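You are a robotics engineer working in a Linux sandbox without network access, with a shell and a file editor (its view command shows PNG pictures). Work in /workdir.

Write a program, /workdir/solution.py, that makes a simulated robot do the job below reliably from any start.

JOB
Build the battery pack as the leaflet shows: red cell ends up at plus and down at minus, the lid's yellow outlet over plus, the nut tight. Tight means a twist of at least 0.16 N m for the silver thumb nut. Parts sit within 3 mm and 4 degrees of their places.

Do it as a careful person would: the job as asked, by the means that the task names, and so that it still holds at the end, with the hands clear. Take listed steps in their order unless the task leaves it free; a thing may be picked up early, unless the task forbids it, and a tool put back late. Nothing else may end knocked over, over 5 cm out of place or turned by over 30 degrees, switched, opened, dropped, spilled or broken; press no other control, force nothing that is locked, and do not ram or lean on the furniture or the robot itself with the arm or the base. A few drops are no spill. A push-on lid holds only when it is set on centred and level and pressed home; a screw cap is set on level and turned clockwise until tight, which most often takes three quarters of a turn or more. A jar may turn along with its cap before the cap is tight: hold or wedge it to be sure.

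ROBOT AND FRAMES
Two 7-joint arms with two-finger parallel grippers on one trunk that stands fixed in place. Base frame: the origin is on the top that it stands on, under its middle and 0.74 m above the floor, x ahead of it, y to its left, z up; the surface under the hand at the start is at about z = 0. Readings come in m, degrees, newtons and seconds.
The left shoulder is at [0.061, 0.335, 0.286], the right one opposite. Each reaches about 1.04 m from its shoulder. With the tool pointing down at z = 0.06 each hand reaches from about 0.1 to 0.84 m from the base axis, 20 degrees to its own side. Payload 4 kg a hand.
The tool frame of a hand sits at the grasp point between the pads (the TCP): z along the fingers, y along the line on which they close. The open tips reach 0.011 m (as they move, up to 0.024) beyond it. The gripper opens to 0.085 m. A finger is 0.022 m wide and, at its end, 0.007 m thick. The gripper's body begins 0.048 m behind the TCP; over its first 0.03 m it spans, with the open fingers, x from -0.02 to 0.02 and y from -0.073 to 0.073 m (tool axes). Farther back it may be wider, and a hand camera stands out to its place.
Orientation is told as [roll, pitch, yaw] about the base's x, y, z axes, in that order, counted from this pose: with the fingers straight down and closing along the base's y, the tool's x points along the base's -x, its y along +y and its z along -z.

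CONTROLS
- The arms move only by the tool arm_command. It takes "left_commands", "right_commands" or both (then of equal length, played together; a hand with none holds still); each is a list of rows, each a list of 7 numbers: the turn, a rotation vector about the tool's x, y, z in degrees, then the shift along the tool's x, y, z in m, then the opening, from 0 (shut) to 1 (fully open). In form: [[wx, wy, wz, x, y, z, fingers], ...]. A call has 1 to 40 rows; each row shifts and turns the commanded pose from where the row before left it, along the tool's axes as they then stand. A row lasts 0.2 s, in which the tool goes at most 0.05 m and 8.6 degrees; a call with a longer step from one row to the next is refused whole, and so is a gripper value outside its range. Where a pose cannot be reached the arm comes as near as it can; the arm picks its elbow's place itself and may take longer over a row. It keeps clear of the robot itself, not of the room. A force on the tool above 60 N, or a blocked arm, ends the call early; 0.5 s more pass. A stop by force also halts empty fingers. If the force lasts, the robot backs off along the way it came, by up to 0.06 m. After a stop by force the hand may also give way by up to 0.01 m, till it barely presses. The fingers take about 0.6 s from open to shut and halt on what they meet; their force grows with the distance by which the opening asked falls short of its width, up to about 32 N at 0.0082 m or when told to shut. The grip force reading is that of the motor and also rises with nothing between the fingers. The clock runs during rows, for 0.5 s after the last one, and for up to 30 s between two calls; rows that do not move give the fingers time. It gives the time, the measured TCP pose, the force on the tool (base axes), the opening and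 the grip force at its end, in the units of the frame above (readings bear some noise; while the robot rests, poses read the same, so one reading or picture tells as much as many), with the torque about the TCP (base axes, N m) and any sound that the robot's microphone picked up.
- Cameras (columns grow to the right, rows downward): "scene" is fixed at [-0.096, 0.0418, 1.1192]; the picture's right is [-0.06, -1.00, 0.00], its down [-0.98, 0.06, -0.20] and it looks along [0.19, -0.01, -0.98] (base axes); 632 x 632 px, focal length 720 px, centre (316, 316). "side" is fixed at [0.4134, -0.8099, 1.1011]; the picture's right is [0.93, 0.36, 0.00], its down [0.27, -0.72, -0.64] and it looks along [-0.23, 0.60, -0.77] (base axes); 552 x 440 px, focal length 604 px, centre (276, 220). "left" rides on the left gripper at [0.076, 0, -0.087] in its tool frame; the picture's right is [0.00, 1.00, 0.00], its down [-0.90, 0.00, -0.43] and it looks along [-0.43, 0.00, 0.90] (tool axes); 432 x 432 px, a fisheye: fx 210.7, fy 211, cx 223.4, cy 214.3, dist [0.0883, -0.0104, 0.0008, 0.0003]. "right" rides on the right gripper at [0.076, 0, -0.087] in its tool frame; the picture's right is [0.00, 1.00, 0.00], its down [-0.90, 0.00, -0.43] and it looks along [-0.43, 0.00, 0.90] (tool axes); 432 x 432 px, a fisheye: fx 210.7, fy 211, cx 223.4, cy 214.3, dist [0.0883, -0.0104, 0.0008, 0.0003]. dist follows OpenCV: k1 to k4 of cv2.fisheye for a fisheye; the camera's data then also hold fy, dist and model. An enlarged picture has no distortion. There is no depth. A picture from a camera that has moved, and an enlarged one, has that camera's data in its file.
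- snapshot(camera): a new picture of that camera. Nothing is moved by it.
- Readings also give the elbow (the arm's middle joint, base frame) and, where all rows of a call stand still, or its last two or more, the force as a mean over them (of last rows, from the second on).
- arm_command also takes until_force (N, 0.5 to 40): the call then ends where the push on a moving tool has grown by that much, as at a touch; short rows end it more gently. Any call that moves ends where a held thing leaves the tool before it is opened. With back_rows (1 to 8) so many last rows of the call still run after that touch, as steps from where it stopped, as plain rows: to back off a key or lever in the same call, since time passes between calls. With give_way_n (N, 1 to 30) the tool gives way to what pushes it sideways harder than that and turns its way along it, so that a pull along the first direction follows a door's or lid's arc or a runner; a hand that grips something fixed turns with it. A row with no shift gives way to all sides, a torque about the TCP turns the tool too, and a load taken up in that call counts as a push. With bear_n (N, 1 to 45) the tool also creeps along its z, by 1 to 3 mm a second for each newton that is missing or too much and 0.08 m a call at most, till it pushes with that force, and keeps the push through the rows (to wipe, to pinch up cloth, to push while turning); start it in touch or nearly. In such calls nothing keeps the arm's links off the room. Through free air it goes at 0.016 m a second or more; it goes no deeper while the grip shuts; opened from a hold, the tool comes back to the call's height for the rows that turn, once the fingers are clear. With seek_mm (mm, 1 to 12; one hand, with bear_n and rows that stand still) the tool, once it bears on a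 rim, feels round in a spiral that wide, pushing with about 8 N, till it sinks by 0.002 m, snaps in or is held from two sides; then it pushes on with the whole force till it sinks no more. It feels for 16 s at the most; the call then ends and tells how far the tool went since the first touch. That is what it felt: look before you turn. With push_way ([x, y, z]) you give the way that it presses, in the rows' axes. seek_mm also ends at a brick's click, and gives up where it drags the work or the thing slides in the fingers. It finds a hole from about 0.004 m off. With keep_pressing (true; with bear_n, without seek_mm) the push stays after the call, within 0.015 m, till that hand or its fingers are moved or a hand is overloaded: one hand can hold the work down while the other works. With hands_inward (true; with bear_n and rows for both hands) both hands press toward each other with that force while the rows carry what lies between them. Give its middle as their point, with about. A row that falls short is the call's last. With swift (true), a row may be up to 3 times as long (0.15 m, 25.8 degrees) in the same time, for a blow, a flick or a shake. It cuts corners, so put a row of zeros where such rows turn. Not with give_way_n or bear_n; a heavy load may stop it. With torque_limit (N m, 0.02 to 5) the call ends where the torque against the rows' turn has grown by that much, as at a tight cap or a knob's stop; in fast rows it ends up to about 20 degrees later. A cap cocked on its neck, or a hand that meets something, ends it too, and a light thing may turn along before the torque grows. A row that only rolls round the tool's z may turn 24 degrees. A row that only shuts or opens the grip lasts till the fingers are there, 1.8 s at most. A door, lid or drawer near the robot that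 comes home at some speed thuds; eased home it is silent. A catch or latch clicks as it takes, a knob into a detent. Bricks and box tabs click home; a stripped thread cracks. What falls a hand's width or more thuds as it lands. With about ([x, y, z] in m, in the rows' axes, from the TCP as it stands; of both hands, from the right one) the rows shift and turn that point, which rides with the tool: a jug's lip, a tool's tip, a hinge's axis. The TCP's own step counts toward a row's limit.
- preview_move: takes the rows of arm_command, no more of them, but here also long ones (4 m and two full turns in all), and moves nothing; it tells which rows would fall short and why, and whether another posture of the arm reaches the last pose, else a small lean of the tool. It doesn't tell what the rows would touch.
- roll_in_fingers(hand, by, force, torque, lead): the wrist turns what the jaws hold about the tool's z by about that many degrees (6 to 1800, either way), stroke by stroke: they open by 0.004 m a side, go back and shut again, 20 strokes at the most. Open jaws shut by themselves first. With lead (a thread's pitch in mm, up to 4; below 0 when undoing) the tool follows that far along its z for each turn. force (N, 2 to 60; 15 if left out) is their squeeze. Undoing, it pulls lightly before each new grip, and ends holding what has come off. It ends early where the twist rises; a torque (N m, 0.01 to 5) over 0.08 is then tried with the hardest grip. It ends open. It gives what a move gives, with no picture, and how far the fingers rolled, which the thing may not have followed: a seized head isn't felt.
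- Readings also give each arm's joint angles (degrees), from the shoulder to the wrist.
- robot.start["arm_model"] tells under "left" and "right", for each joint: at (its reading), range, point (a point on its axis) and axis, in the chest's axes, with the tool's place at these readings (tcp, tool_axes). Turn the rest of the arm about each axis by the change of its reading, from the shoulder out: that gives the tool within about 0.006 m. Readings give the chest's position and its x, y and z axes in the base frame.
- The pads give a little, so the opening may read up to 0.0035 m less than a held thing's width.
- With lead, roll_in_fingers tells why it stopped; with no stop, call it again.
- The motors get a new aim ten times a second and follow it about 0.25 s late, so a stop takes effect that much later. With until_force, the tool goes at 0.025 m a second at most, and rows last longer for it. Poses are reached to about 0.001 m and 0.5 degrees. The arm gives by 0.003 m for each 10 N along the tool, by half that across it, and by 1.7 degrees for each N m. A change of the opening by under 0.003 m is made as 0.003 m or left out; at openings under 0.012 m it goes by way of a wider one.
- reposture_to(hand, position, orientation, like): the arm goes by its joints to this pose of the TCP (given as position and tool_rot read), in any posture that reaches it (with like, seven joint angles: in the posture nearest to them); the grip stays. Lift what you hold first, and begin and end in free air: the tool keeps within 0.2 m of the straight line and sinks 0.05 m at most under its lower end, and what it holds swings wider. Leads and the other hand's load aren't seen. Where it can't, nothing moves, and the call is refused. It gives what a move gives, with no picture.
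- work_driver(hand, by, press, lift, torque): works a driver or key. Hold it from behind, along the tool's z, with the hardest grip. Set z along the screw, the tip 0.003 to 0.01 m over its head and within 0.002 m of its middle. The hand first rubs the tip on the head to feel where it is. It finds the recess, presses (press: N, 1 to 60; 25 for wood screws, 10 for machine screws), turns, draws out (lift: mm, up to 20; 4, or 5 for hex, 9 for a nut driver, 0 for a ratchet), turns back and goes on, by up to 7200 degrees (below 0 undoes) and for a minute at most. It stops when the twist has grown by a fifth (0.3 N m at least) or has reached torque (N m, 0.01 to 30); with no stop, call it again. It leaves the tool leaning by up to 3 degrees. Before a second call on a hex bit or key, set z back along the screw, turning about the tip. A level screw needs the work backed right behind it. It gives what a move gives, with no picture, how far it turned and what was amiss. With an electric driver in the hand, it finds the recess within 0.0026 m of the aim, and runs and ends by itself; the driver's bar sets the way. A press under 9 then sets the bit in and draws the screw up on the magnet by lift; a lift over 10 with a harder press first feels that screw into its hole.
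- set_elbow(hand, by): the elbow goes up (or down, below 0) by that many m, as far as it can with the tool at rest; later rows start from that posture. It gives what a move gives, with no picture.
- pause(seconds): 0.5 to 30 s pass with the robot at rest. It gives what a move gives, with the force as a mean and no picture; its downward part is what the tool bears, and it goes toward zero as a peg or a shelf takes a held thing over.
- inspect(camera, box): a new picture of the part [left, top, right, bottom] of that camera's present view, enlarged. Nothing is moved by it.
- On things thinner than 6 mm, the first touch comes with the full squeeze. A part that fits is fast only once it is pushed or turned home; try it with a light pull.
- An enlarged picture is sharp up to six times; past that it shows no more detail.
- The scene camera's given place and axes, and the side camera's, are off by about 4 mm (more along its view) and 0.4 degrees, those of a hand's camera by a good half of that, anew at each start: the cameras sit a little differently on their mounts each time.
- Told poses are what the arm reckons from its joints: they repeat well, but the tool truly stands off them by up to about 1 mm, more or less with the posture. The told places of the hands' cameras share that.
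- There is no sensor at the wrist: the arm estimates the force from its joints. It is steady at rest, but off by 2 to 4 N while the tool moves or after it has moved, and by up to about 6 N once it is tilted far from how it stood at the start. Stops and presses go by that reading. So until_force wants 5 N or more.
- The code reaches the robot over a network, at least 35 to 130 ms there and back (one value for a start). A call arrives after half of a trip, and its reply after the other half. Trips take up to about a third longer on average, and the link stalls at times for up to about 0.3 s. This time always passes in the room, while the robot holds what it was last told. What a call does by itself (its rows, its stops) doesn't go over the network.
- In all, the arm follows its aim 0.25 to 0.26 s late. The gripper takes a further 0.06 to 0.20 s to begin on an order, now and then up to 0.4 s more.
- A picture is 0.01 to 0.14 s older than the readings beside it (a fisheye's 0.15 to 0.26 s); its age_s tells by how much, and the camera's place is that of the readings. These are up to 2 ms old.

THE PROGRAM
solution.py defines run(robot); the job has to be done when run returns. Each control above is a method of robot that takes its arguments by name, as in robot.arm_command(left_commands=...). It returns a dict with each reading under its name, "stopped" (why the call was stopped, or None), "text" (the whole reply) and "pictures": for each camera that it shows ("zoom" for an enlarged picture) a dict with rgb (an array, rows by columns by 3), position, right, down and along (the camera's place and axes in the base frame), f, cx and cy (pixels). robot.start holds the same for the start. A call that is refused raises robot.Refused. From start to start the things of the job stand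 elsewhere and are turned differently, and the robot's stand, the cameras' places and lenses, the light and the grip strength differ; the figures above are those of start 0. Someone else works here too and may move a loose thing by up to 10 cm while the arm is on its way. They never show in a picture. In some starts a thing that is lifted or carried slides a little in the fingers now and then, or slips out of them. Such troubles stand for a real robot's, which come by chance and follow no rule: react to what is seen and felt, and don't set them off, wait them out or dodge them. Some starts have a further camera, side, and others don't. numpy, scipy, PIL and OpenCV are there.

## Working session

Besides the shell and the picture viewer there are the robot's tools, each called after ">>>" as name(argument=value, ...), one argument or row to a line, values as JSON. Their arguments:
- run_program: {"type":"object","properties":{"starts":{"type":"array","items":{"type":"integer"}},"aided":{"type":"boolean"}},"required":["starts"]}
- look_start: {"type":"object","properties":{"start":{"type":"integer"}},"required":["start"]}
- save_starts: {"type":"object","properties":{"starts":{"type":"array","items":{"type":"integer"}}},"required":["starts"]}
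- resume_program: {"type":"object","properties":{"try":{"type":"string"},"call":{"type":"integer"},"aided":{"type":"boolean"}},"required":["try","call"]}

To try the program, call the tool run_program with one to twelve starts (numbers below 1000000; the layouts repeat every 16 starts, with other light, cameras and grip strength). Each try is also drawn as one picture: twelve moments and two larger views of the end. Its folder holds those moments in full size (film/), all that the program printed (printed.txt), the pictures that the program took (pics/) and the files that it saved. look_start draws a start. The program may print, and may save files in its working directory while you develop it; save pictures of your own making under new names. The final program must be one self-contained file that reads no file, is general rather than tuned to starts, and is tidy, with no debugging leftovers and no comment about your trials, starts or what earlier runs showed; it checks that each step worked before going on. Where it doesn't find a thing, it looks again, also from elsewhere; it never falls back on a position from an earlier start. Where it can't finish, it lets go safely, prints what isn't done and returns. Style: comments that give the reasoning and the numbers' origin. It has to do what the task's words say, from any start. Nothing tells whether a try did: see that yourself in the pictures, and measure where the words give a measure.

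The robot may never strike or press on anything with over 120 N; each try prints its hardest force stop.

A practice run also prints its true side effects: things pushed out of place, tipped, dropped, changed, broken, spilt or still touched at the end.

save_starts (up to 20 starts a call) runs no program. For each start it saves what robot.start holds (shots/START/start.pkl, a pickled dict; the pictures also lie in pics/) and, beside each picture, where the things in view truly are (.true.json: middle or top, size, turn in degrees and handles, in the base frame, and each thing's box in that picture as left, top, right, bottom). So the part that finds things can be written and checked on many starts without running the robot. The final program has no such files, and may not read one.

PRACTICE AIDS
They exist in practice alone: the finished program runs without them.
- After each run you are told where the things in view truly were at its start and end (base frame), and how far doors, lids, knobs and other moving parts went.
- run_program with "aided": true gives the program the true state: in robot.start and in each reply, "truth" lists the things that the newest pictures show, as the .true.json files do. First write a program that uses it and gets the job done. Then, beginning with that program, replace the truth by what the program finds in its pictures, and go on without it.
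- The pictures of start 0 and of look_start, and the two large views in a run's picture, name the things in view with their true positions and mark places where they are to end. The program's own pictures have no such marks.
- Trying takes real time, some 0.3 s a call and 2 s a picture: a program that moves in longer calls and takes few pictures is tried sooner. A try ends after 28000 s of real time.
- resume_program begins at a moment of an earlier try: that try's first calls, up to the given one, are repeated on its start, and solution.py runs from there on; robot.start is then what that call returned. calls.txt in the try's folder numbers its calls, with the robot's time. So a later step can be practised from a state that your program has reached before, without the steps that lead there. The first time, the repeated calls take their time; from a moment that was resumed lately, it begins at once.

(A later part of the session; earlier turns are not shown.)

```bash
cd /workdir && cat dev/src/30_arm.py
```

```text
# ---------------------------------------------------------------------- arms

FINGERS_DOWN = np.diag([-1.0, 1, -1])
FULL_OPENING = 0.085
PAD_HALF = 0.011           # half the width of a finger
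WRIST = 0.31               # from the TCP back to the wrist's middle, as in the arm's model
UPPER_ARM, FOREARM = 0.42, 0.315
CARRY_HEIGHT = 0.108       # hand and load travel above the post, the highest thing on the mat
LIFTS = (0, 0.03, 0.07, 0.13, 0.2)   # extra height for a way that would dip or pass too near something


class Setback(Exception):
    """A try at a step has come to nothing; the step is taken up anew."""


def tip_length(width):
    """How far the fingertips reach beyond the TCP at this opening."""
    return np.interp(width, [0, 0.03, 0.045, 0.065, 0.085], [0.024, 0.023, 0.0215, 0.0175, 0.011])


def finger_boxes(width):
    """Tip, finger and links of either side, as (low, high) corners in the tool frame."""
    gap, tip = width / 2, tip_length(width)
    boxes = [((-PAD_HALF, gap, tip - 0.007), (PAD_HALF, gap + 0.0075, tip)),
             ((-PAD_HALF, gap, tip - 0.037), (PAD_HALF, gap + 0.015, tip - 0.007)),
             ((-0.0195, gap + 0.002, -0.048), (0.0195, gap + 0.031, tip - 0.033))]
    return boxes + [((x0, -y0, z0), (x1, -y1, z1)) for (x0, y0, z0), (x1, y1, z1) in boxes]


BODY_BOXES = [((-0.020, -0.068, -0.100), (0.020, 0.068, -0.048)),    # palm and knuckles
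              ((-0.038, -0.040, -0.170), (0.038, 0.040, -0.080)),    # motor
              ((0.040, -0.016, -0.122), (0.096, 0.016, -0.080)),     # camera
              ((-0.056, -0.020, -0.122), (-0.030, 0.020, -0.083)),   # its plug
              ((0.030, -0.046, -0.168), (0.075, 0.046, -0.142)),     # the wrist's sensor
              ((-0.042, -0.042, -0.360), (0.042, 0.042, -0.170))]    # wrist


def skin(box, spacing, margin):
    """Points on a box's faces, each with the distance that it is to keep from things."""
    lines = [np.linspace(a, b, 2 + int(abs(b - a) / spacing)) for a, b in zip(*box)]
    points = np.array(list(itertools.product(*lines)))
    points = points[(np.isclose(points, box[0]) | np.isclose(points, box[1])).any(1)]
    return np.c_[points, np.full(len(points), margin)]


BODY_SKIN = np.vstack([skin(box, 0.022, 0.005) for box in BODY_BOXES])


@functools.cache
def hand_skin(width):
    return np.vstack([skin(box, 0.009, 0.0005) for box in finger_boxes(width)] + [BODY_SKIN])


class Room:
    """What is in the way: boxes and upright cylinders, each as (pose, low, high, is round)."""

    def __init__(self, solids):
        low, high = (np.array([solid[i] for solid in solids], float) for i in (1, 2))
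        self.inverse = inv(np.array([solid[0] for solid in solids]) @ pose((low + high) / 2))
        self.half = (high - low)[:, :, None] / 2
        self.is_round = np.array([solid[3] for solid in solids])

    def distance(self, points):
        """Each point's distance from the nearest solid; below 0 inside."""
        local = self.inverse[:, :3, :3] @ points.T + self.inverse[:, :3, 3:]
        radial = np.hypot(local[self.is_round, 0], local[self.is_round, 1])
        local[self.is_round, 0], local[self.is_round, 1] = radial, 0
        excess = abs(local) - self.half
        return (norm(np.maximum(excess, 0), axis=1) + np.minimum(excess.max(1), 0)).min(0)

    def clearance(self, tool, outline):
        """The room to spare round the outline at this pose of the tool; below 0 where it does not fit."""
        points = carried(tool, outline[:, :3])
        if np.any(points[:, 2] < outline[:, 3]):
            return -1.0
        return (self.distance(points) - outline[:, 3]).min()


def lowest(tool, outline):
    return carried(tool, outline[:, :3])[:, 2].min()


def solid(thing):
    return thing.pose, thing.model.low, thing.model.high, thing.model.is_round


def tool_pose(place, yaw, lean=np.zeros(3)):
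    """Fingers down, turned by `yaw`, then leaned by a level rotation vector."""
    return pose(place, Rotation.from_rotvec(lean, degrees=True).as_matrix() @ turn(Z, yaw) @ FINGERS_DOWN)


def yaw_of(tool):
    upright = tool[:3, :3] @ FINGERS_DOWN
    return np.degrees(np.arctan2(upright[1, 0] - upright[0, 1], upright[0, 0] + upright[1, 1]))


def straight(start, end, stride=0.03):
    """Poses from start to end, the short way, no further apart than a row may go."""
    step = np.r_[end[:3, 3] - start[:3, 3], turn_vector(end[:3, :3] @ start[:3, :3].T)]
    count = int(max(norm(step[:3]) / stride, norm(step[3:]) / 8)) + 1
    return list(nudged(start, np.outer(np.arange(1, count + 1) / count, step)))


class Arm:
    """One arm, with the pose that it was last told (`aim`) and what it holds (`load`)."""

    def __init__(self, rig, side):
        self.rig, self.side = rig, side
        start = rig.robot.start
        self.shoulder = np.add(start["chest position"], start["arm_model"][side]["point"][1])
        self.joint_ends = np.array(start["arm_model"][side]["range"])[:, 1]
        way = 1 if side == "right" else -1   # the joints about a link's length turn the other way on the left
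        self.signs = np.array([way, 1, -way, 1, -way, 1, -way])
        self.aim, self.opening, self.ordered = self.tool, FULL_OPENING, FULL_OPENING
        self.load = None    # a Thing, with its pose in the tool frame
        self.shell = None   # the shell as this arm reckons it, once it has looked
        self.camera = Camera(rig.robot, side, self.blinds, self)

    def reading(self, name):
        return np.array(self.rig.readings[f"{self.side}_{name}"], float)

    @property
    def tool(self):
        rotation = Rotation.from_euler("xyz", self.reading("tool_rot"), degrees=True).as_matrix()
        return pose(self.reading("position"), rotation @ FINGERS_DOWN)

    def blinds(self):
        """The corners of the parts of the hand that its camera sees."""
        boxes = finger_boxes(float(self.reading("grip_width"))) + [((-0.02, -0.068, -0.078), (0.02, 0.068, -0.048))]
        return [carried(self.tool, corners(*box)) for box in boxes]

    def outline(self):
        """Points on the hand and its load, in the tool frame."""
        points = hand_skin(round(self.opening, 3))
        return np.vstack([points, load_skin(self.load)]) if self.load else points

    def solids(self):
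        """The links and the hand, with 2 cm or so to spare."""
        joints = self.shoulder, self.reading("elbow"), carried(self.tool, -WRIST * Z)
        links = [(pose(a, resting(unit(b - a)).T), (-0.07, -0.07, -0.07), (0.07, 0.07, norm(b - a) + 0.07), True)
                 for a, b in zip(joints, joints[1:])]
        return links + [(self.tool, (-0.085, -0.1, -WRIST), (0.125, 0.1, 0.05), False)]

    # What the arm can reach. The links' small sideways offsets are left out,
    # which puts the tool off by some 6 mm; the robot works out the exact angles.

    def posture(self, tool):
        """The joint angles for this pose, with the elbow as high as it goes."""
        wrist = carried(tool, -WRIST * Z) - self.shoulder
        bend = np.arccos(np.clip((wrist @ wrist - UPPER_ARM ** 2 - FOREARM ** 2) / (2 * UPPER_ARM * FOREARM), -1, 1))
        pitch = np.radians(angle(Z, wrist)) - np.arctan2(FOREARM * np.sin(bend), UPPER_ARM + FOREARM * np.cos(bend))
        hand = (turn(Z, bearing(wrist)) @ turn(Y, np.degrees(pitch + bend))).T @ tool[:3, :3]
        way = np.copysign(1, hand[0, 2])   # the wrist can bend either way; this one twists the forearm less
        return self.signs * [bearing(wrist), np.degrees(pitch), 0, np.degrees(bend), bearing(way * hand[:, 2]),
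                             way * angle(Z, hand[:, 2]), bearing(way * hand[2] * [1, -1, 0])]

    def tools_at(self, joints):
        """The tool's pose for each row of joint angles."""
        rotation, place = np.eye(3), self.shoulder
        for angles, axis, length in zip((joints * self.signs).T, (Z, Y) * 4, (0, UPPER_ARM, 0, FOREARM, 0, 0, WRIST)):
            rotation = rotation @ turn(axis, angles)
            place = place + length * rotation[:, :, 2]
        return pose(place, rotation @ turn(Z, 180))

    def twist(self, tool):
        """How far the last joint is turned anticlockwise from having the camera face away from the shoulder."""
        return -(self.posture(tool) * self.signs)[6]

    def strain(self, tool):
        """A cost for nearing the joints' ends or a straight wrist; infinite beyond the ends."""
        wrist = carried(tool, -WRIST * Z) - self.shoulder
        if not 0.25 < norm(wrist) < 0.728 or norm(wrist[:2]) < 0.12:
            return np.inf
        *_, bend, twist = joints = abs(self.posture(tool))
        if np.any(joints > self.joint_ends - [20, 5, 5, 0, 5, 5, 10]):
            return np.inf
        return (twist / 125) ** 4 + max(0, 0.28 - norm(wrist), norm(wrist) - 0.69) * 30 + max(0, 2 - bend / 10)

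    def rows(self, path):
        path = [self.aim, *path]
        moves = [inv(a) @ b for a, b in zip(path, path[1:])]
        order = self.ordered / FULL_OPENING
        return {f"{self.side}_commands": [[*map(float, turn_vector(move[:3, :3])), *map(float, move[:3, 3]), order]
                                          for move in moves]}

    def can_reach(self, tool):
        """Whether the robot knows a posture for this pose that is clear of itself."""
        text = self.rig.robot.preview_move(**self.rows([tool]))["text"]
        return "every row is in reach" in text or "another posture of the arm reaches" in text

    def hover(self, tool, room, outline):
        """The pose above this one at which the hand may travel."""
        above = shifted(tool, max(0, CARRY_HEIGHT - lowest(tool, outline)) * Z)
        while room.clearance(above, outline) < 0.006 and above[2, 3] < 0.4:
            above = shifted(above, 0.015 * Z)
        return above

    def surroundings(self, room):
        return [room] + [Room(arm.solids()) for arm in self.rig.arms if arm is not self]

    def is_free(self, start, joints, goal, rooms, outline):
        """Whether the hand stays high and clear as all joints turn evenly from these angles to the goal's."""
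        arrival = [room.clearance(goal, outline) for room in rooms]
        if min(arrival) < 0 or self.strain(goal) == np.inf:
            return False
        count = 2 + int(abs(self.posture(goal) - joints).max() / 3)
        path = self.tools_at(np.linspace(joints, self.posture(goal), count))
        path[:, :3, 3] += (np.outer(np.linspace(1, 0, count), start[:3, 3] - path[0, :3, 3])
                           + np.outer(np.linspace(0, 1, count), goal[:3, 3] - path[-1, :3, 3]))
        # The way may be as narrow as its ends are.
        margins = [min(0.006, room.clearance(start, outline), end) - 0.003 for room, end in zip(rooms, arrival)]
        return all(lowest(tool, outline) > CARRY_HEIGHT - 0.006
                   and all(room.clearance(tool, outline) > margin for room, margin in zip(rooms, margins))
                   for tool in path)

    def drawn_in(self, tool):
        """A pose on the way to or from this one, with the hand upright in the open space before the shoulder."""
        ahead = np.clip(bearing(tool[:3, 3] - self.shoulder), -50, 50)
        return tool_pose(self.shoulder + turn(Z, ahead) @ [0.33, 0, 0.07], ahead + 180 + np.clip(self.twist(tool), -90, 90))

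    def route(self, start, joints, goal, room, outline):
        """Stops from above the start to above the goal between which the arm can swing, or None."""
        rooms, base = self.surroundings(room), self.hover(start, room, outline)
        if self.strain(goal) == np.inf or min(room.clearance(goal, outline) for room in rooms) < 0:
            return None
        vias = [self.drawn_in(start), self.drawn_in(goal)]
        for detour, lift in itertools.product([[], vias[:1], vias[1:], vias], LIFTS):
            first, last = (shifted(end, max(0, CARRY_HEIGHT + lift - lowest(end, outline)) * Z) for end in (base, goal))
            stops = [base if self.strain(first) == np.inf else first, *detour, goal if self.strain(last) == np.inf else last]
            angles = [self.posture(stop) for stop in stops]
            if stops[0][2, 3] < start[2, 3] + 0.002:
                angles[0] = joints
            if all(self.is_free(*leg, rooms, outline) for leg in zip(stops, angles, stops[1:])):
                return stops
        return None

    def way_to(self, goal, room):
        return self.route(self.aim, self.reading("joint angles"), goal, room, self.outline())

    # Moving.

    def act(self, end, control, **arguments):
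        """Makes one call that is to end at this pose, and returns why it was stopped, or None."""
        stopped = self.rig.call(control, **arguments)
        self.aim = self.tool if stopped else end
        if self.load and self.reading("grip_width") < self.opening - 0.005:
            name, self.load = self.load.model.name, None
            raise Setback(f"the {name} slipped out of the fingers")
        return stopped

    def follow(self, path, **options):
        for first in range(0, len(path), 40):
            leg = path[first:first + 40]
            stopped = self.act(leg[-1], "arm_command", **self.rows(leg), **options)
            if stopped:
                return stopped
        return None

    def move(self, path):
        """Follows a path through free air and comes to rest at its end."""
        end = path[-1]
        for _ in range(3):
            # The arm lags by 0.25 s and the pictures by as much again.
            stopped = self.follow(path + [end] * 3)
            if stopped:
                raise Setback(f"the {self.side} arm was stopped: {stopped}")
            error = np.r_[self.tool[:3, 3] - end[:3, 3], turn_vector(self.tool[:3, :3] @ end[:3, :3].T)]
            if norm(error[:3]) < 0.0012 and norm(error[3:]) < 0.8:
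                # Part of the error is chance and part has crept into the aim.
                self.aim = nudged(end, error / 2)
                return
            self.aim = self.tool
            if norm(error[:3]) > 0.02:
                break
            path = straight(self.aim, end)
        raise Setback(f"the {self.side} arm did not reach its goal")

    def swing_to(self, goal):
        """Goes by the joints, which unlike long rows keeps the elbow up; tells whether the robot agreed."""
        angles = Rotation.from_matrix(goal[:3, :3] @ FINGERS_DOWN).as_euler("xyz", degrees=True)
        try:
            stopped = self.act(goal, "reposture_to", hand=self.side, position=goal[:3, 3].tolist(),
                               orientation=angles.tolist(), like=self.posture(goal).tolist())
        except self.rig.robot.Refused:
            return False
        if stopped:
            raise Setback(f"the {self.side} arm was stopped: {stopped}")
        return True

    def travel(self, goal, room):
        """Goes to a pose in free air; tells whether there was a way."""
        for _ in range(4):
            stops = self.way_to(goal, room)
            if stops is None:
                break
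            if stops[0][2, 3] > self.aim[2, 3] + 0.002:   # then plan anew, from the joints as they have come to stand
                self.move(straight(self.aim, stops[0], 0.02))
            elif all(map(self.swing_to, stops[1:])):
                self.move(straight(stops[-1], goal))
                return True
            else:
                break
        return False

    def rise(self, room):
        self.move(straight(self.aim, self.hover(self.aim, room, self.outline()), 0.02))

    def lower(self, goal, force=9):
        """Goes down to the goal, gently, or till it meets something; tells whether it did meet."""
        met = self.follow(straight(self.aim, goal, 0.01), until_force=force) is not None
        if met:   # the aim stays on the way down
            self.aim = shifted(goal, (self.tool[2, 3] - goal[2, 3]) * Z)
        return met

    def press(self, path, **options):
        """Follows the path while bearing down with 12 N, twice the most by which the force reading errs."""
        self.follow(path, bear_n=12, push_way=(-self.aim[2, :3]).tolist(), **options)
        self.aim = self.tool

    def set_fingers(self, width):
        if width > 0:
            self.load = None
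        self.opening = self.ordered = min(width, FULL_OPENING)
        self.follow([self.aim] * 3)

    def grip(self, width):
        """Shuts the fingers; tells whether they stopped on something of that width."""
        self.set_fingers(0)
        self.opening = width
        return -0.004 < self.reading("grip_width") - width < 0.002


def load_skin(load):
    points = skin((load.model.low, load.model.high), 0.02, 0.0)
    return np.c_[carried(load.pose, points[:, :3]), points[:, 3]]


class Rig:
    """The robot, with its latest readings."""

    def __init__(self, robot):
        self.robot, self.readings = robot, robot.start
        self.arms = [Arm(self, "right"), Arm(self, "left")]
        self.cameras = [Camera(robot, name, self.blinds) for name in ("scene", "side")
                        if name in robot.start["pictures"]]

    def blinds(self):
        """The corners of boxes that lie within the arms' links."""
        cube, boxes = corners([-0.03] * 3, [0.03] * 3), []
        for arm in self.arms:
            joints = [arm.shoulder * [1, 1, 0], arm.shoulder, arm.reading("elbow"),
                      *carried(arm.tool, [-WRIST * Z, -0.06 * Z])]
            boxes += [np.vstack([a + cube, b + cube]) for a, b in zip(joints, joints[1:])]
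        return boxes

    def call(self, control, **arguments):
        self.readings = getattr(self.robot, control)(**arguments)
        return self.readings["stopped"]
```

```bash
cd /workdir && cat dev/src/40_bench.py dev/src/50_plan.py
```

```text
# --------------------------------------------------------------------- bench

PARTS = (CELL, SPACER, LID, NUT)
THREAD = 0.006   # the nut is set on this far above its seat
PITCH = 0.001    # of the 6 mm post's thread

# Where each part ends, in the shell's frame, whose x points to the outer plus.
SEATS = [Thing(CELL, pose([x, 0, 0.009], resting(Z if k % 2 == 0 else -Z)), floor=SHELL_TOP)
         for k, x in enumerate(HOLES)]
SEATS += [Thing(SPACER, pose(0.0275 * Z)), Thing(LID, pose(0.045 * Z)), Thing(NUT, pose(0.0625 * Z))]

# The robot's own foot, the plate on it, its pole, the arms' bases and the room that their shoulders need.
ROBOT_SOLIDS = [(np.eye(4), (-0.052, -0.052, 0), (0.052, 0.052, 0.09), True),
                (np.eye(4), (-0.09, -0.02, 0.085), (0.08, 0.02, 0.106), False),
                (np.eye(4), (-0.03, -0.03, 0), (0.03, 0.03, 0.6), True)]
ROBOT_SOLIDS += [(pose([0.06, y, 0]), (-radius, -radius, low), (radius, radius, high), True)
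                 for y in (0.335, -0.335) for radius, low, high in ((0.06, 0, 0.35), (0.08, 0.2, 0.5))]


def seated_at(seat, shell):
    return Thing(seat.model, shell.pose @ seat.pose, floor=seat.floor)


class Bench:
    """What is believed to be where."""

    def __init__(self):
        self.shell, self.rack, self.leaflets = None, None, []
        self.loose = []     # parts that are not yet in the pack, with their matches as weights
        self.filled = []    # seats
        self.mirages = []   # matches that a closer look did not bear out
        self.stalls = 0     # tries since a seat was last filled
        self.random = np.random.default_rng(0)

    def whim(self):
        """A chance cost that grows while nothing comes of the tries, so that they differ."""
        return 3 * max(0, self.stalls - 2) * self.random.random()

    def due(self):
        """The kind of part that goes in next, in the leaflet's order."""
        return next((model for model in PARTS if self.open_seats(model)), None)

    def open_seats(self, model):
        return [seat for seat in SEATS if seat.model is model and seat not in self.filled]

    def candidates(self, model):
        """As many of the best matches as there are parts missing."""
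        things = sorted((thing for thing in self.loose if thing.model is model), key=lambda t: -t.match)
        return things[:len(self.open_seats(model))]

    def is_complete(self):
        return bool(self.rack and self.leaflets) and all(
            len(self.candidates(model)) == len(self.open_seats(model)) for model in PARTS)

    def room(self, without=None):
        things = [self.rack, *self.leaflets, *itertools.chain(*map(self.candidates, PARTS))]
        solids = list(ROBOT_SOLIDS)
        if self.shell:
            things += [self.shell] + [seated_at(seat, self.shell) for seat in self.filled]
            foot = pose(-SHELL_TOP * Z) @ self.shell.pose
            solids += [(foot, (-0.078, -0.026, 0), (0.078, 0.026, SHELL_FOOT), False),   # the plate
                       (foot, (-0.061, -0.019, 0), (0.061, 0.019, 0.012), False),        # its rim
                       (foot, (-0.005, -0.005, 0), (0.005, 0.005, POST_TOP), True)]
        if not self.leaflets:   # till one is seen, it may stand anywhere beyond the work
            front = self.shell.place[0] + 0.2 if self.shell else 0.45
            solids.append((np.eye(4), (front + 0.05, -2, 0), (2, 2, 0.27), False))
        return Room(solids + [solid(thing) for thing in things if thing and thing is not without])

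    def supports(self):
        """What a part may lie on or stand in: (thing, height of its top, depth of its holes)."""
        supports = [(self.shell, SHELL_TOP, 0.026)] + [(self.rack, RACK_TOP, 0.024)] * bool(self.rack)
        if len(self.filled) >= 4:
            top = 0.086 if len(self.filled) >= 6 else 0.078
            supports[0] = (self.shell, top, 0)
        return supports

    def is_plausible(self, thing, view):
        """Whether a match is in the work area and is no drawing, nor a glint on another thing."""
        x, y = thing.place[:2] - self.shell.place[:2]
        if abs(y) > 0.5 or not -0.4 < x < 0.4:
            return False
        if thing.model is not self.due() and inside(self.shell, thing.place):   # it cannot have fallen there yet
            return False
        seated = [seated_at(seat, self.shell) for seat in self.filled]
        if any(other.model is thing.model and clash(thing, other) for other in seated):
            return False
        covers = list(self.leaflets)
        if thing.model is NUT:
            covers += [other for other in self.loose + seated if other.model is CELL]
        sight = thing.place + np.outer(np.arange(0, 0.4, 0.005), unit(view.eye - thing.place))
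        return not covers or Room([solid(cover) for cover in covers]).distance(sight).min() > 0.004

    def note_leaflets(self, view):
        found = [thing for thing in detect_leaflets(view, self.shell) if thing.match > LEAFLET.least]
        self.leaflets = distinct(self.leaflets + found)

    def note(self, view, close=False):
        """Takes in and returns the parts that the view shows; what it should show and doesn't loses weight."""
        seen = []
        racks = detect(view, RACK, expected=[self.rack.place] if self.rack else [], most=0 if close else 8)
        for rack in racks[:1]:
            whole = view.shows(carried(rack.pose, corners(RACK.low, RACK.high))).mean() > 0.8
            if rack.match > RACK.least and whole and self.is_plausible(rack, view):
                self.rack = rack
        for model in PARTS:
            if not self.open_seats(model):
                continue
            known = [thing for thing in self.loose if thing.model is model and view.shows(thing.place)[0]]
            found = detect(view, model, self.supports(), [thing.place for thing in known], most=5 if close else 10)
            for thing in found:
                if not close and any(mirage.model is model and clash(thing, mirage) for mirage in self.mirages):
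                    thing.match /= 2
            found = [thing for thing in found if thing.match > model.least and self.is_plausible(thing, view)]
            for thing in known:
                thing.match *= 0.25 if close and view.shows(spine(thing)).all() else 0.75
            self.loose = [thing for thing in self.loose if thing.match > 0.25 and not any(
                thing.model is model and clash(thing, new) for new in found)] + found
            seen += found
        return seen

    def forget(self, thing):
        self.loose = [other for other in self.loose if other is not thing]


# ------------------------------------------------------------------ planning
# A plan is one grip and the place to which it takes the part. The hand may
# lean about the line on which it closes, so one plan can turn a part by a
# quarter turn: gripped leaning one way, set down leaning the other.

LEANS = (0, 6, -6, 12, -12, 18, -18, 25, -25, 35, -35, 45, -45, 55, -55, 65, -65)
SIDE_GAP = 0.006   # between pad and part before the grip


@dataclasses.dataclass(eq=False)
class Plan:
    arm: Arm
    part: Thing
    grip: np.ndarray      # the tool's pose in the part's frame
    width: float
    up: np.ndarray        # the part's direction that is to point up
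    moves_left: int       # after this one; 0 if this one seats the part
    seat: Thing = None
    place: np.ndarray = None   # where the part's origin is to go
    across: float = 0.0        # the bearing of the tool's y there
    cost: float = 0.0

    @property
    def tool(self):
        return self.part.pose @ self.grip

    @property
    def opening(self):
        return min(self.width + 2 * SIDE_GAP, FULL_OPENING)

    @property
    def load(self):
        return Thing(self.part.model, inv(self.grip))

    def release(self, load):
        """The tool's pose that brings the load, as it sits in the fingers, to its place."""
        rotation = resting(load.pose[:3, :3] @ self.up)
        rotation = turn(Z, self.across - bearing(rotation[:, 1])) @ rotation
        return pose(self.place - rotation @ load.place, rotation)


def seat_ups(seat):
    return [Z, -Z] if seat.model is SPACER else [seat.up]


def turns_needed(model, up, seats):
    """Quarter turns from resting with `up` up to the way that a seat takes it."""
    best = max(up @ wanted for seat in seats for wanted in seat_ups(seat))
    # A bar is too long to be gripped by its ends, so from its side it goes by way of its end.
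    on_side = not model.is_round and abs(up[1]) > 0.7
    return 0 if best > 0.85 else 2 if best < -0.5 or on_side else 1


def rest_height(model, up):
    if model.is_round and abs(up[2]) < 0.5:
        return model.high[0]
    return -(corners(model.low, model.high) @ up).min()


def holds(part):
    """Ways to pinch the part: (cost, closing direction, width, point between the pads)."""
    model, size = part.model, part.model.high - part.model.low
    if model.is_round:
        level = unit(np.cross(Z, part.up + 1e-6 * X))
        points = [(0, 0.0)]
        if model is CELL:   # near its top, if it stands, so that the fingers stay out of its hole
            points = [(0, 0.016 * np.sign(part.up[2]))] if abs(part.up[2]) > 0.7 else [(0, 0.0), (1, 0.018), (1, -0.018)]
        ways = [(cost, axis, size[0], z * Z) for cost, z in points
                for axis in turn(Z, np.arange(0.0, 180, 15)) @ level]
        ways.append((2, Z, size[2], (model.low + model.high) / 2))
    else:
        ways = [(40 * abs(x), Y, size[1], x * X) for x in (0, 0.02, -0.02, 0.04, -0.04)]
        ways += [(40 * abs(x), Z, -2 * model.low[2], x * X) for x in (0, 0.02, -0.02)]
    return [(cost + 8 * abs(axis @ part.up), axis, *rest) for cost, axis, *rest in ways if abs(axis @ part.up) < 0.35]


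def shallower(grip, width, up, height):
    """The grip slid up along its pads till the fingertips clear a surface `height` under the part's origin."""
    tips = [(x, y, tip_length(width)) for x in (-PAD_HALF, PAD_HALF) for y in (-width / 2 - 0.013, width / 2 + 0.013)]
    way = up - grip[:3, 1] * (grip[:3, 1] @ up)
    return shifted(grip, max(0, 0.002 - height - (carried(grip, tips) @ up).min()) * way / (way @ up))


def grips(part, seats):
    """All grips that get the part on, or at least elsewhere: (cost, grip, width, up, moves left)."""
    model = part.model
    turns = turns_needed(model, part.up, seats)
    underside = min(part.place[2], -(model.edges[:, :3] @ part.up).min()) if part.floor < 0 else 1.0
    for cost, axis, width, point in holds(part):
        if not model.is_round:
            ups = [up for up in (*np.eye(3), *-np.eye(3)) if abs(up @ axis) < 0.1]
        elif axis is Z:
            ups = [unit(part.up * [1, 1, 0])]
        else:
            ups = [Z, -Z, np.cross(axis, Z), np.cross(Z, axis)]
        ups = [(up, turns_needed(model, up, seats)) for up in ups]
        ups = [(up, left) for up, left in ups if left < turns or (left == turns and up @ part.up > 0.7)]
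        down = unit(axis * (part.up @ axis) - part.up)
        for lean, z in zip(LEANS, turn(axis, np.array(LEANS, float)) @ down):
            for (up, left), y in itertools.product(ups, (axis, -axis)):
                end_lean = angle(z, -up)
                if end_lean > 66:
                    continue
                # The tips pass 12 mm beyond the point, or as far as the table lets them.
                grip = pose(point + (0.012 - tip_length(width)) * z, np.c_[np.cross(y, z), y, z])
                grip = shallower(shallower(grip, width, part.up, underside), width, up, rest_height(model, up))
                x, _, depth = carried(inv(grip), point)
                hold = min(PAD_HALF - abs(x), tip_length(width) - depth)
                if hold < -0.002:
                    continue
                price = cost + (lean ** 2 + end_lean ** 2) / 900 + (abs(lean) + end_lean) / 20
                price += 800 * max(0, 0.003 - hold)
                yield price + 30 * (left + 1), grip, width, up, left + 1
                if left == 0 and model is not NUT and end_lean < 26:
                    yield price, grip, width, up, 0
                elif left == 0 and end_lean < 1:
                    # The wrist turns the nut, so it must be held straight, and
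                    # high enough for the tips to stay off the lid.
                    yield price, shallower(grip, width, up, rest_height(model, up) - 0.003), width, up, 0


def cramped(clearance):
    """A cost for passing close to other things; infinite where there is no room."""
    return np.inf if clearance < 0 else 4 * max(0, 1 - clearance / 0.012) ** 2


def pose_cost(arm, tool, room, opening):
    """The cost of going down to this pose; infinite if the hand cannot."""
    cost = arm.strain(tool) + arm.strain(shifted(tool, 0.11 * Z)) / 4
    for lift in (0, 0.025, 0.05):
        if cost < np.inf:
            cost += cramped(room.clearance(shifted(tool, lift * Z), hand_skin(round(opening, 3)))) / (1 + 80 * lift)
    return cost


def aimed_at(point, distance, arm, yaw):
    """Poses of the hand that point at the point from above, at any yaw, upright or leaning in the arm's plane."""
    sideways = unit(np.cross(Z, point - arm.shoulder))
    return [tool_pose(point, yaw + spin, lean * sideways) @ pose(-distance * Z)
            for spin, lean in itertools.product(range(0, 360, 30), (0, 15, -15, 30, -30, 45))]


def free_spots(arm, bench, room, model):
    """Points on the bare table, in easy reach and well away from everything, the best first."""
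    x, y, _ = bench.shell.place
    spots = np.array([(a, b, 0.0) for a in np.arange(x - 0.16, x + 0.2, 0.02) for b in np.arange(y - 0.3, y + 0.31, 0.02)])
    space = np.minimum(room.distance(spots + 0.003 * Z), room.distance(spots + 0.09 * Z))
    radius = norm((spots - arm.shoulder)[:, :2], axis=1)
    cost = 60 * np.maximum(0, 0.11 - space) + 3 * norm(spots - bench.shell.place, axis=1) + 8 * abs(radius - 0.45)
    cost += 30 * np.maximum(0, 0.2 - spots[:, 0])   # close to the robot a leaning hand finds no room
    cost += [bench.whim() for _ in spots]
    chosen = []
    for i in np.argsort(cost):
        if (space[i] > model.high[0] + 0.03 and 0.28 < radius[i] < 0.66 and spots[i, 0] > 0.08
                and all(norm(spots[i] - spot) > 0.05 for _, spot in chosen)):
            chosen.append((cost[i], spots[i]))
    return chosen[:8]


def endings(plan, load, bench, room, spots, most):
    """The plan with the best few places to which it can take the load, each with the cost of that ending."""
    arm, model = plan.arm, load.model
    if plan.moves_left:
        places = [(cost, None, spot + rest_height(model, plan.up) * Z, across)
                  for cost, spot in spots for across in range(0, 360, 30)]
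    else:
        # The fingers only find room on either side of the row.
        row = bearing(arm.shell.pose[:3, 0])
        places = [(0, seat, carried(arm.shell.pose, seat.place) + THREAD * (model is NUT) * Z, row + side)
                  for seat in bench.open_seats(model) if any(up @ plan.up > 0.9 for up in seat_ups(seat))
                  for side in (range(0, 360, 30) if model is NUT else (90, -90))]
    found = []
    for cost, seat, place, across in places:
        if len(found) == most and cost > found[-1].cost:
            break
        ending = dataclasses.replace(plan, seat=seat, place=place, across=across)
        tool = ending.release(load)
        if seat and model is LID and (tool @ load.pose)[:3, 0] @ arm.shell.pose[:3, 0] < 0:
            continue
        if seat and model is NUT:   # leave the wrist room to turn clockwise
            cost += abs(arm.twist(tool) - 70) / 15
        ending.cost = cost + pose_cost(arm, tool, room, plan.opening)
        if ending.cost < np.inf:
            found = sorted(found + [ending], key=lambda other: other.cost)[:most]
    return found


def plans(part, arms, bench):
    """Plans for the part, the best first. `arms` gives a cost for each arm that may be used.

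    Only the plan at the head of the queue is checked for room and given its
    ending; it then queues again with its full cost.
    """
    room, itself = bench.room(without=part), Room([solid(part)])
    spots = {arm: free_spots(arm, bench, room, part.model) for arm in arms}
    tickets, queue, tried = itertools.count(), [], 0
    for cost, *details in grips(part, bench.open_seats(part.model)):
        queue += [(cost + price + bench.whim(), next(tickets), Plan(arm, part, *details)) for arm, price in arms.items()]
    heapq.heapify(queue)
    while queue and tried < 400:
        cost, _, plan = heapq.heappop(queue)
        if plan.place is not None:
            yield dataclasses.replace(plan, cost=cost)
            continue
        cost += pose_cost(plan.arm, plan.tool, room, plan.opening)
        if cost == np.inf or itself.distance(carried(plan.tool, BODY_SKIN[:, :3])).min() < 0.004:
            continue
        tried += plan.moves_left > 0
        for ending in endings(plan, plan.load, bench, room, spots[plan.arm], 2):
            heapq.heappush(queue, (cost + ending.cost, next(tickets), ending))


def outlook(plan, load, arms, bench):
    """The cost of an ending on the table together with that of the best plan from there on."""
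    part = Thing(load.model, plan.release(load) @ load.pose)
    sequel = next(plans(part, dict.fromkeys(arms, 0), bench), None)
    return plan.cost + (sequel.cost if sequel else 1000)


def is_feasible(plan, bench):
    """Whether there is a way to the grip and on to its ending, and the robot agrees with both poses."""
    arm, room = plan.arm, bench.room(without=plan.part)
    hand = hand_skin(round(plan.opening, 3))
    outline = np.vstack([hand, load_skin(plan.load)])
    goals = plan.tool, plan.release(plan.load)
    start, end = (arm.hover(goal, room, outline) for goal in goals)
    other_arm = arm.surroundings(room)[1]
    return (min(other_arm.clearance(tool, hand) for tool in (*goals, start, end)) > 0.01
            and arm.route(arm.aim, arm.reading("joint angles"), arm.hover(plan.tool, room, hand), room, hand)
            and arm.route(start, arm.posture(start), end, room, outline)
            and all(map(arm.can_reach, goals)))


def drags(part, arm, bench):
    """Strokes of the shut fingers, on the part's top, that draw it 5 cm into the open: (cost, arm, start, shift)."""
    room = bench.room(without=part)
    body = carried(part.pose, skin((part.model.low, part.model.high), 0.01, 0)[:, :3])

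    def confinement(shift):
        gaps = [room.distance(body + share * shift).min() for share in (0, 0.3, 0.6, 1)]
        radius = norm((part.place + shift - arm.shoulder)[:2])
        return 100 * (min(gaps) < gaps[0] - 0.002) - 200 * min(gaps[-1], 0.05) + 30 * abs(radius - 0.45) + bench.whim()

    shifts = sorted(((confinement(shift), shift) for shift in 0.05 * around(12)), key=lambda pair: pair[0])[:3]
    for start in aimed_at(part.place + 0.006 * Z, tip_length(0), arm, 0):
        cost = pose_cost(arm, start, room, 0) + angle(start[:3, 2], -Z) / 10
        for price, shift in shifts if cost < np.inf else []:
            yield cost + price + pose_cost(arm, shifted(start, shift), room, 0), arm, start, shift
```

```bash
cd /workdir && cat dev/src/60_job.py
```

```text
# ----------------------------------------------------------------------- job

PROOF = 0.2         # N m; a quarter more than the 0.16 that count as tight
MOST_STEPS = 40     # a smooth run takes 10
HALF_TURN = pose(rotation=turn(Z, 180))


def extent(model):
    """Half the side of a picture that shows all of the model."""
    return 0.012 + (model.high - model.low).max() / 2


def refined(view, part):
    """The resting part's pose to a fraction of a millimetre."""
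    if part.match < 0.6 and part.floor < 0:   # it may be propped on something
        propped = search(view, part, (0.004, 0.004, 0, 12, 12, 12), grounded=True)
        if propped.match > part.match + 0.12:
            return fit(propped, [view], (0.002, 0.002, 0.002, 3, 3, 3), reach=0.002)[0]
    play = 0.7 * (part.floor > 0)   # a cell can lean a little in its hole
    guesses = [part]
    if part.model is LID and part.up[2] < -0.9:   # with its outlet underneath, only its slope tells its ends apart
        guesses.append(dataclasses.replace(part, pose=nudged(part.pose, np.r_[0, 0, 0, 0, 0, 180])))
    return max((fit(guess, [view], (0.003, 0.003, 0.0002, play, play, 5), reach=0.002)[0] for guess in guesses),
               key=lambda thing: snugness(view, thing))


def as_held(view, load, tool):
    """The load as it now sits in the fingers; it can slide along the pads and pivot between them."""
    axes, model = tool[:3, :3], load.model
    before = Thing(model, tool @ load.pose)
    kept, _ = fit(before, [view], (0.001, 0.0005, 0.0002, 0.3, 0.3, 0.3), axes, reach=0.002)
    guesses = [before] + [search(view, before, (slide, 0, slide, 0, 2000 * slide, 0), axes)
                          for slide in (0.0015, 0.003, 0.005, 0.008, 0.012)]
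    slid = [fit(guess, [view], (0.004, 0.0005, 0.004, 0.4, 6, 0.4), axes)[0] for guess in guesses]
    # One picture tells depth and tilt less well than they were known on the
    # table, so these are kept unless a change fits plainly better.
    held = max([kept, *slid], key=lambda thing: snugness(view, thing) * (1.2 if thing is kept else 1))
    return Thing(model, inv(tool) @ held.pose) if view.match(held) > 0.5 * model.least else None


def height_over_seat(view, seat, shell):
    """How far the part stands above its seat, or None if none is there the right way round."""
    expected = seated_at(seat, shell)
    if seat.model is SPACER:   # the cells stand 11 mm out of it
        rim = (CELL_RADIUS + 0.001) * around(16)
        for x in HOLES:
            view.hide(carried(shell.pose, np.vstack([rim + [x, 0, z] for z in (0.033, 0.044)])))
    rough = search(view, expected, (0.0003, 0.0003, 0.003, 0, 0, 0))
    found, _ = fit(rough, [view], (0.0003, 0.0003, 0.002, 1, 1, 1), reach=0.002)
    if view.match(found) < 0.45 * seat.model.least or apart(found.pose, expected.pose) > 0.002:
        return None
    return found.place[2] - expected.place[2]


def plus_lead(view, shell):
    """By how much the red plus signs agree better with this pose of the shell than with it turned round."""
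    side = carried(inv(shell), view.eye)[1]
    if abs(side) < 0.04:   # the signs are on the long faces
        return 0
    marks = np.array([(x + dx, np.sign(side) * BAR_HALF_WIDTH, z)
                      for x in HOLES[::2] for dx in (-0.002, 0, 0.002) for z in (-0.008, -0.010, -0.012)])
    return view.colour("red", carried(shell, marks)) - view.colour("red", carried(shell, marks * [-1, 1, 1]))


class Job:
    def __init__(self, robot):
        self.rig, self.bench = Rig(robot), Bench()
        self.arm = None        # the one at work
        self.is_tight = False

    # Getting about.

    def workers(self):
        """The arms that can reach round the shell, the nearest first."""
        if not self.bench.shell:
            return self.rig.arms
        reach = {arm: norm(arm.shoulder - self.bench.shell.place) for arm in self.rig.arms}
        return sorted((arm for arm in reach if reach[arm] <= max(0.68, min(reach.values()))), key=reach.get)

    def calibrated(self):
        return [arm for arm in self.rig.arms if arm.shell]

    def park(self, arm):
        """Takes the hand up and away from the shell, out of the way of the cameras and the other arm."""
        away = -45 * np.sign((self.bench.shell.place[1] if self.bench.shell else 0) - arm.shoulder[1])
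        goal = tool_pose(arm.shoulder + turn(Z, away) @ [0.33, 0, 0.07], away + 180)
        if apart(arm.aim, goal) > 0.01:
            arm.travel(goal, self.bench.room())

    def park_both(self):
        for arm in self.rig.arms * 2:   # one may have to wait for the other
            self.park(arm)

    def use(self, arm):
        for other in self.rig.arms:
            if other is not arm:
                self.park(other)
        self.arm = arm

    def go_over(self, goal):
        room = self.bench.room()
        if not self.arm.travel(self.arm.hover(goal, room, self.arm.outline()), room):
            raise Setback(f"the {self.arm.side} arm found no way to its goal")

    # Looking.

    def look_down(self, point, distance, half, yaw):
        """A view by the empty hand from above the point, as near the given yaw as is easy."""
        arm, room = self.arm, self.bench.room()
        if arm.opening < FULL_OPENING:
            arm.rise(room)
            arm.set_fingers(FULL_OPENING)
        tools = [arm.hover(tool, room, arm.outline()) for tool in aimed_at(point, distance, arm, yaw)]
        tools.sort(key=lambda tool: arm.strain(tool) + abs(wrapped(yaw_of(tool) - yaw)) / 30
                   + angle(tool[:3, 2], -Z) / 5 + 30 * tool[2, 3])
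        for tool in tools[:12]:
            if arm.travel(tool, room):
                return arm.camera.look(point, half)
        return None

    def views(self):
        """Views of the work area, ever more thorough: by the fixed cameras, then by hand from two sides."""
        shell, latest = self.bench.shell, (self.arm or self.rig.arms[0]).aim[:3, 3]
        if not shell:
            yield from (camera.look_wide() for camera in self.rig.cameras)
        self.park_both()
        middle = shell.place * [1, 1, 0] if shell else 0.28 * X
        for camera in self.rig.cameras:
            for dy in (-0.19, 0.19) if shell else (-0.55, -0.19, 0.19, 0.55):
                yield camera.look(middle + [0.03, dy, 0], 0.27)
        span = 0.3 if shell else 0.7
        spots = [middle + [dx, dy, 0] for dx in (-0.11, 0.11) for dy in np.arange(-span, span + 0.1, 0.2)]
        for spin, spot in itertools.product((0, 100), sorted(spots, key=lambda p: norm(p - latest))):
            self.use(min(self.workers(), key=lambda arm: abs(norm((spot - arm.shoulder)[:2]) - 0.4)))
            yield self.look_down(spot, 0.3, 0.18, bearing(spot - self.arm.shoulder) + 180 + spin)

    def survey(self, is_enough):
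        for view in filter(None, self.views()):
            self.bench.note(view)
            if is_enough():
                return

    def find_shell(self):
        for view in filter(None, self.views()):
            found = detect(view, SHELL)
            if found and found[0].match > SHELL.least:
                self.bench.shell = shell = found[0]
                break
        else:
            raise Setback("the shell is nowhere to be seen")
        self.park_both()
        for camera in self.rig.cameras:
            view = camera.look(shell.place, 0.12)
            for found in detect(view, SHELL)[:1] if view else []:
                if found.match > SHELL.least:
                    camera.gains = view.balance(found)
            if not self.bench.leaflets:
                self.bench.note_leaflets(camera.look_wide())
        self.survey(self.bench.is_complete)

    def calibrate(self, arm):
        """Measures the shell from all sides, and with it the camera's mount, and reads the signs.

        Opposite views cancel the mount's sideways error; two heights tell its
        tilt from its shift.
        """
        self.use(arm)
        shell, views, guides = self.bench.shell, [], []
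        row = bearing(shell.pose[:3, 0])
        for quarter in sorted(range(4), key=lambda k: arm.twist(tool_pose(shell.place, row + 90 * k))):
            view = self.look_down(shell.place, 0.09 if quarter % 2 else 0.17, 0.08, row + 90 * quarter)
            for found in detect(view, SHELL, expected=[shell.place], most=2)[:1] if view else []:
                if found.match > SHELL.least:
                    views.append(view)
                    guides.append(found.pose if found.pose[:3, 0] @ shell.pose[:3, 0] > 0 else found.pose @ HALF_TURN)
        lead = sum(plus_lead(view, guide) for view, guide in zip(views, guides))
        if len(views) < 3 or abs(lead) < 0.15:
            raise Setback(f"the {arm.side} camera did not show the shell and its signs clearly")
        shell, mount = fit(Thing(SHELL, guides[0]), views, (0.01, 0.01, 0, 0, 0, 3),
                           mount_doubt=(0.002, 0.002, 0.002, 0.3, 0.3, 0.3), guides=guides)
        arm.camera.mount, arm.camera.gains = mount, views[0].balance(Thing(SHELL, guides[0]))
        arm.shell = self.bench.shell = Thing(SHELL, shell.pose if lead > 0 else shell.pose @ HALF_TURN)

    def look_closely(self, part, yaw):
        """The part as the hand sees it from close by; it is followed if it has been moved."""
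        bench, model = self.bench, part.model
        for distance, half, spin in ((0.1, 0.085, 0), (0.2, 0.16, 0), (0.1, 0.085, 90), (0.1, 0.085, -90)):
            view = self.look_down(part.place, distance, half, yaw + spin)
            seen = [thing for thing in bench.note(view, close=True) if thing.model is model] if view else []
            if seen:
                nearest = min(seen, key=lambda thing: apart(thing.pose, part.pose) - 0.1 * thing.match)
                if half < 0.1 and apart(nearest.pose, part.pose) < 0.03:
                    nearest.pose = refined(view, nearest).pose
                    return nearest
                part = nearest
        bench.forget(part)
        bench.mirages.append(part)
        raise Setback(f"no {model.name} is where one seemed to be")

    def review(self, seats):
        """Looks at the pack, notes which of these seats are filled, and returns how high their parts stand."""
        arm, heights = self.arm, {}
        middle = carried(arm.shell.pose, np.mean([seat.place for seat in seats], axis=0))
        view = self.look_down(middle, 0.05, 0.075, yaw_of(arm.aim))
        if view is None:
            raise Setback("the pack could not be looked at")
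        for seat in seats:
            height = height_over_seat(view, seat, arm.shell)
            if height is not None and -0.003 < height < 0.003 + THREAD * (seat.model is NUT):
                heights[seat] = height
        if any(seat not in self.bench.filled for seat in heights):
            self.bench.stalls = 0
        self.bench.filled = [seat for seat in self.bench.filled if seat not in seats] + list(heights)
        return heights

    # Handling.

    def choose(self, model):
        """A plan for the next part of this kind, made from a close look by the arm that carries it out."""
        bench = self.bench
        if not bench.candidates(model):
            self.survey(lambda: bench.candidates(model))
        prices = {arm: 2 * (arm is not self.arm) + bench.whim() for arm in self.calibrated()}
        options = [(part, next(plans(part, prices, bench), None)) for part in bench.candidates(model)]
        # A part in the shell blocks a seat, and one that stands free is the most easily upset.
        options.sort(key=lambda pair: (not inside(bench.shell, pair[0].place),
                                       pair[1].moves_left if pair[1] else np.inf, pair[0].floor))
        for part, rough in options:
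            for arm in sorted(prices, key=lambda a: norm(a.shoulder - part.place) - bool(rough and rough.arm is a)):
                self.use(arm)
                part = self.look_closely(part, yaw_of(rough.tool if rough else arm.aim))
                for plan in itertools.islice(plans(part, {arm: 0}, bench), 30):
                    if is_feasible(plan, bench):
                        return plan
            if part.floor < 0:
                self.drag(part)
                raise Setback(f"the {model.name} could not be taken where it lay")
        raise Setback(f"no {model.name} can be taken" if options else f"a {model.name} is nowhere to be seen")

    def drag(self, part):
        """Draws a part that is hemmed in, or too near a shoulder, into the open."""
        options = [option for arm in self.calibrated() for option in drags(part, arm, self.bench) if option[0] < 100]
        if not options:
            return
        _, arm, start, shift = min(options, key=lambda option: option[0])
        self.use(arm)
        arm.set_fingers(0)
        self.go_over(start)
        if arm.lower(shifted(start, -0.004 * Z)):
            arm.press(straight(arm.aim, shifted(arm.aim, shift), 0.005))
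            part.pose = shifted(part.pose, shift)

    def pick(self, plan):
        arm, part, name = plan.arm, plan.part, plan.part.model.name
        arm.set_fingers(plan.opening)
        self.go_over(plan.tool)
        self.bench.forget(part)   # from here on it is either taken or has to be sought anew
        # A last look from just above tells whether it still lies there.
        if arm.lower(shifted(plan.tool, 0.03 * Z)):
            raise Setback(f"the hand met something over the {name}")
        arm.move([arm.aim])
        view = arm.camera.look(part.place, extent(part.model))
        if view:
            seen = search(view, part, (0.002, 0.002, 0, 0, 0, 2))
            if seen.match < 0.6 * part.model.least or apart(seen.pose, part.pose) > 0.004:
                raise Setback(f"the {name} is no longer where it was")
        if arm.lower(plan.tool) and arm.tool[2, 3] > plan.tool[2, 3] + 0.003:
            raise Setback(f"the hand met something at the {name}")
        if not arm.grip(plan.width):
            raise Setback(f"the fingers did not close on the {name}")
        # The pads square and centre the part; only its place along them depends on where the hand stopped.
        arm.load = plan.load
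        arm.load.place[::2] = carried(inv(arm.tool), part.place)[::2]
        arm.rise(self.bench.room())

    def measure_load(self, goal):
        """Measures the load on the way to the goal, where bare table lies behind it in the picture."""
        arm, room = self.arm, self.bench.room()
        above = arm.hover(goal, room, arm.outline())
        eye, points = carried(above, arm.camera.frame[:3, 3]), spine(Thing(arm.load.model, above @ arm.load.pose))
        behind = eye + (points - eye) * np.minimum((eye[2] - 0.02) / np.maximum(eye[2] - points[:, 2:], 0.01), 3)
        offsets = sorted((radius * way for radius in (0.05, 0.08) for way in around(8)), key=lambda offset: (
            arm.strain(shifted(above, offset)) + 30 * norm(offset) - 200 * min(room.distance(behind + offset).min(), 0.03)))
        for offset in offsets[:4]:
            if arm.travel(arm.hover(shifted(above, offset), room, arm.outline()), room):
                view = arm.camera.look(carried(arm.tool, arm.load.place), extent(arm.load.model))
                load = view and as_held(view, arm.load, arm.tool)
                if load:
                    arm.load = load
                    return True
        return False

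    def adapted(self, plan, may_seat):
        """The plan with the best ending for the load as it now sits in the fingers."""
        arm, bench = plan.arm, self.bench
        room, load = bench.room(), arm.load
        spots = free_spots(arm, bench, room, load.model)
        options = [plan] * (may_seat and not plan.moves_left)
        options += [dataclasses.replace(plan, up=up, moves_left=1) for up in (plan.up, plan.part.up)]
        for option in options:
            found = endings(option, load, bench, room, spots, 12)
            if option.moves_left:
                found.sort(key=lambda ending: outlook(ending, load, self.calibrated(), bench))
            for ending in found:
                if arm.way_to(arm.hover(ending.release(load), room, arm.outline()), room):
                    return ending
        raise Setback(f"there is no place to put the {load.model.name}")

    def set_in(self, plan):
        """Lowers the load to its place; tells whether it went all the way down."""
        arm, goal = plan.arm, plan.release(plan.arm.load)
        self.go_over(goal)
        arm.lower(shifted(goal, -0.008 * Z))
        if plan.seat and arm.tool[2, 3] > goal[2, 3] + 0.003:   # on a rim: feel for the hole
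            arm.press([arm.aim] * 2, seek_mm=3)
        return arm.tool[2, 3] < goal[2, 3] + 0.003

    def move_part(self, model):
        """Takes one part to its seat, or to a free spot from which it can be taken better."""
        plan = self.choose(model)
        self.pick(plan)
        arm, bench = plan.arm, self.bench
        for attempt in range(5):
            measured = self.measure_load(plan.release(arm.load))
            plan = self.adapted(plan, may_seat=measured and attempt < 3)
            if self.set_in(plan):
                break
            arm.rise(bench.room())
        else:
            raise Setback(f"the {model.name} would not go down")
        if plan.seat and model is NUT:
            self.start_thread()
        part = Thing(model, arm.tool @ arm.load.pose)
        arm.set_fingers(plan.opening)
        if not plan.seat:
            bench.loose.append(part)
        elif not self.review([plan.seat]):
            raise Setback(f"the {model.name} is not in its seat")

    # The nut.

    def start_thread(self):
        """Turns the held nut clockwise about the post, by enough for it to stay on."""
        post, aim = pose(self.arm.shell.place), self.arm.aim
        self.arm.follow([post @ pose(-PITCH * a / 360 * Z, turn(Z, -a)) @ inv(post) @ aim for a in range(8, 160, 8)])

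    def turn_nut(self, height, degrees, torque):
        """Rolls the nut, which stands so high over its seat; tells whether the twist rose to the torque."""
        arm, width = self.arm, 2 * NUT.high[0]
        # The tips reach 6 mm below the disc's middle, which leaves 4.5 mm to the lid.
        place = carried(arm.shell.pose, SEATS[-1].place) + (height + tip_length(width) - 0.006) * Z
        arm.set_fingers(width + 2 * SIDE_GAP)
        if norm(arm.aim[:3, 3] - place) < 0.008:
            arm.move(straight(arm.aim, tool_pose(place, yaw_of(arm.aim))))
        else:
            grip = tool_pose(place, bearing(place - arm.shoulder) + 180 + 60)
            self.go_over(grip)
            if arm.lower(grip):
                raise Setback("the hand met something at the nut")
        stopped = self.rig.call("roll_in_fingers", hand=arm.side, by=degrees, force=60, torque=torque,
                                lead=np.copysign(1000 * PITCH, degrees))
        arm.aim = arm.tool
        return stopped is not None and "twist" in stopped

    def nut_height(self):
        height = self.review(SEATS[-1:]).get(SEATS[-1])
        if height is None:
            raise Setback("the nut is not on the post")
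        return max(height, 0)

    def tighten(self):
        """Runs the nut down, in two goes or more, and pulls it tight."""
        before = self.nut_height()
        is_stiff = self.turn_nut(before, 1260, PROOF)
        height = self.nut_height()
        if not is_stiff:
            if height > before - PITCH:
                raise Setback("the nut does not go down")
        elif height > 0.002:   # it may be cross-threaded: back to the thread's start
            self.turn_nut(height, -360 * max(1, (THREAD - height) / PITCH), 1)
            raise Setback("the nut stopped short of the lid")
        else:
            # The wrist feels the twist somewhat early, so it is asked for about twice what is
            # needed. Weak pads slip before that; the proof shows that the nut bears enough.
            for torque in (0.3, 0.3, 0.3):
                self.turn_nut(0, 60, torque)
            if not self.turn_nut(0, 60, PROOF):
                raise Setback("the nut does not bear the twist")
            self.is_tight = self.nut_height() < 0.002

    # The whole.

    def let_go(self):
        """Opens the hand, after lowering what it holds onto whatever is below, and lifts it clear."""
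        arm = self.arm
        if arm is None:
            return
        if arm.load:
            arm.lower(shifted(arm.aim, -(lowest(arm.aim, arm.outline()) + 0.003) * Z))
        if arm.ordered == 0:
            arm.set_fingers(max(arm.opening, arm.reading("grip_width")) + 2 * SIDE_GAP)
        arm.rise(self.bench.room())

    def take_stock(self):
        """After a setback a part may have fallen anywhere, also into its seat."""
        if self.arm and self.arm.shell:
            self.review(self.bench.open_seats(self.bench.due()) or SEATS[-1:])
            self.survey(self.bench.is_complete)

    def step(self):
        if self.bench.shell is None:
            return self.find_shell()
        # Both arms have to measure the shell while its holes still show.
        for arm in self.workers()[::-1]:
            if not arm.shell and not self.bench.filled:
                return self.calibrate(arm)
        self.bench.stalls += 1
        return self.move_part(self.bench.due()) if self.bench.due() else self.tighten()

    def undone(self):
        missing = [f"{len(self.bench.open_seats(model))} x {model.name} not in place"
                   for model in PARTS if self.bench.open_seats(model)]
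        return missing + ["the nut not tightened"] * (not self.is_tight)


def attempt(robot, action):
    """Tells whether the action went through."""
    try:
        action()
    except (Setback, robot.Refused) as setback:
        print(f"Setback: {setback}")
        return False
    return True


def run(robot):
    job = Job(robot)
    for _ in range(MOST_STEPS):
        if not attempt(robot, job.step):
            attempt(robot, job.let_go)
            attempt(robot, job.take_stock)
        if job.is_tight:
            break
    attempt(robot, job.let_go)
    attempt(robot, job.park_both)
    print("Not done: " + "; ".join(job.undone()) if job.undone() else "The pack is built and the nut is tight.")
```

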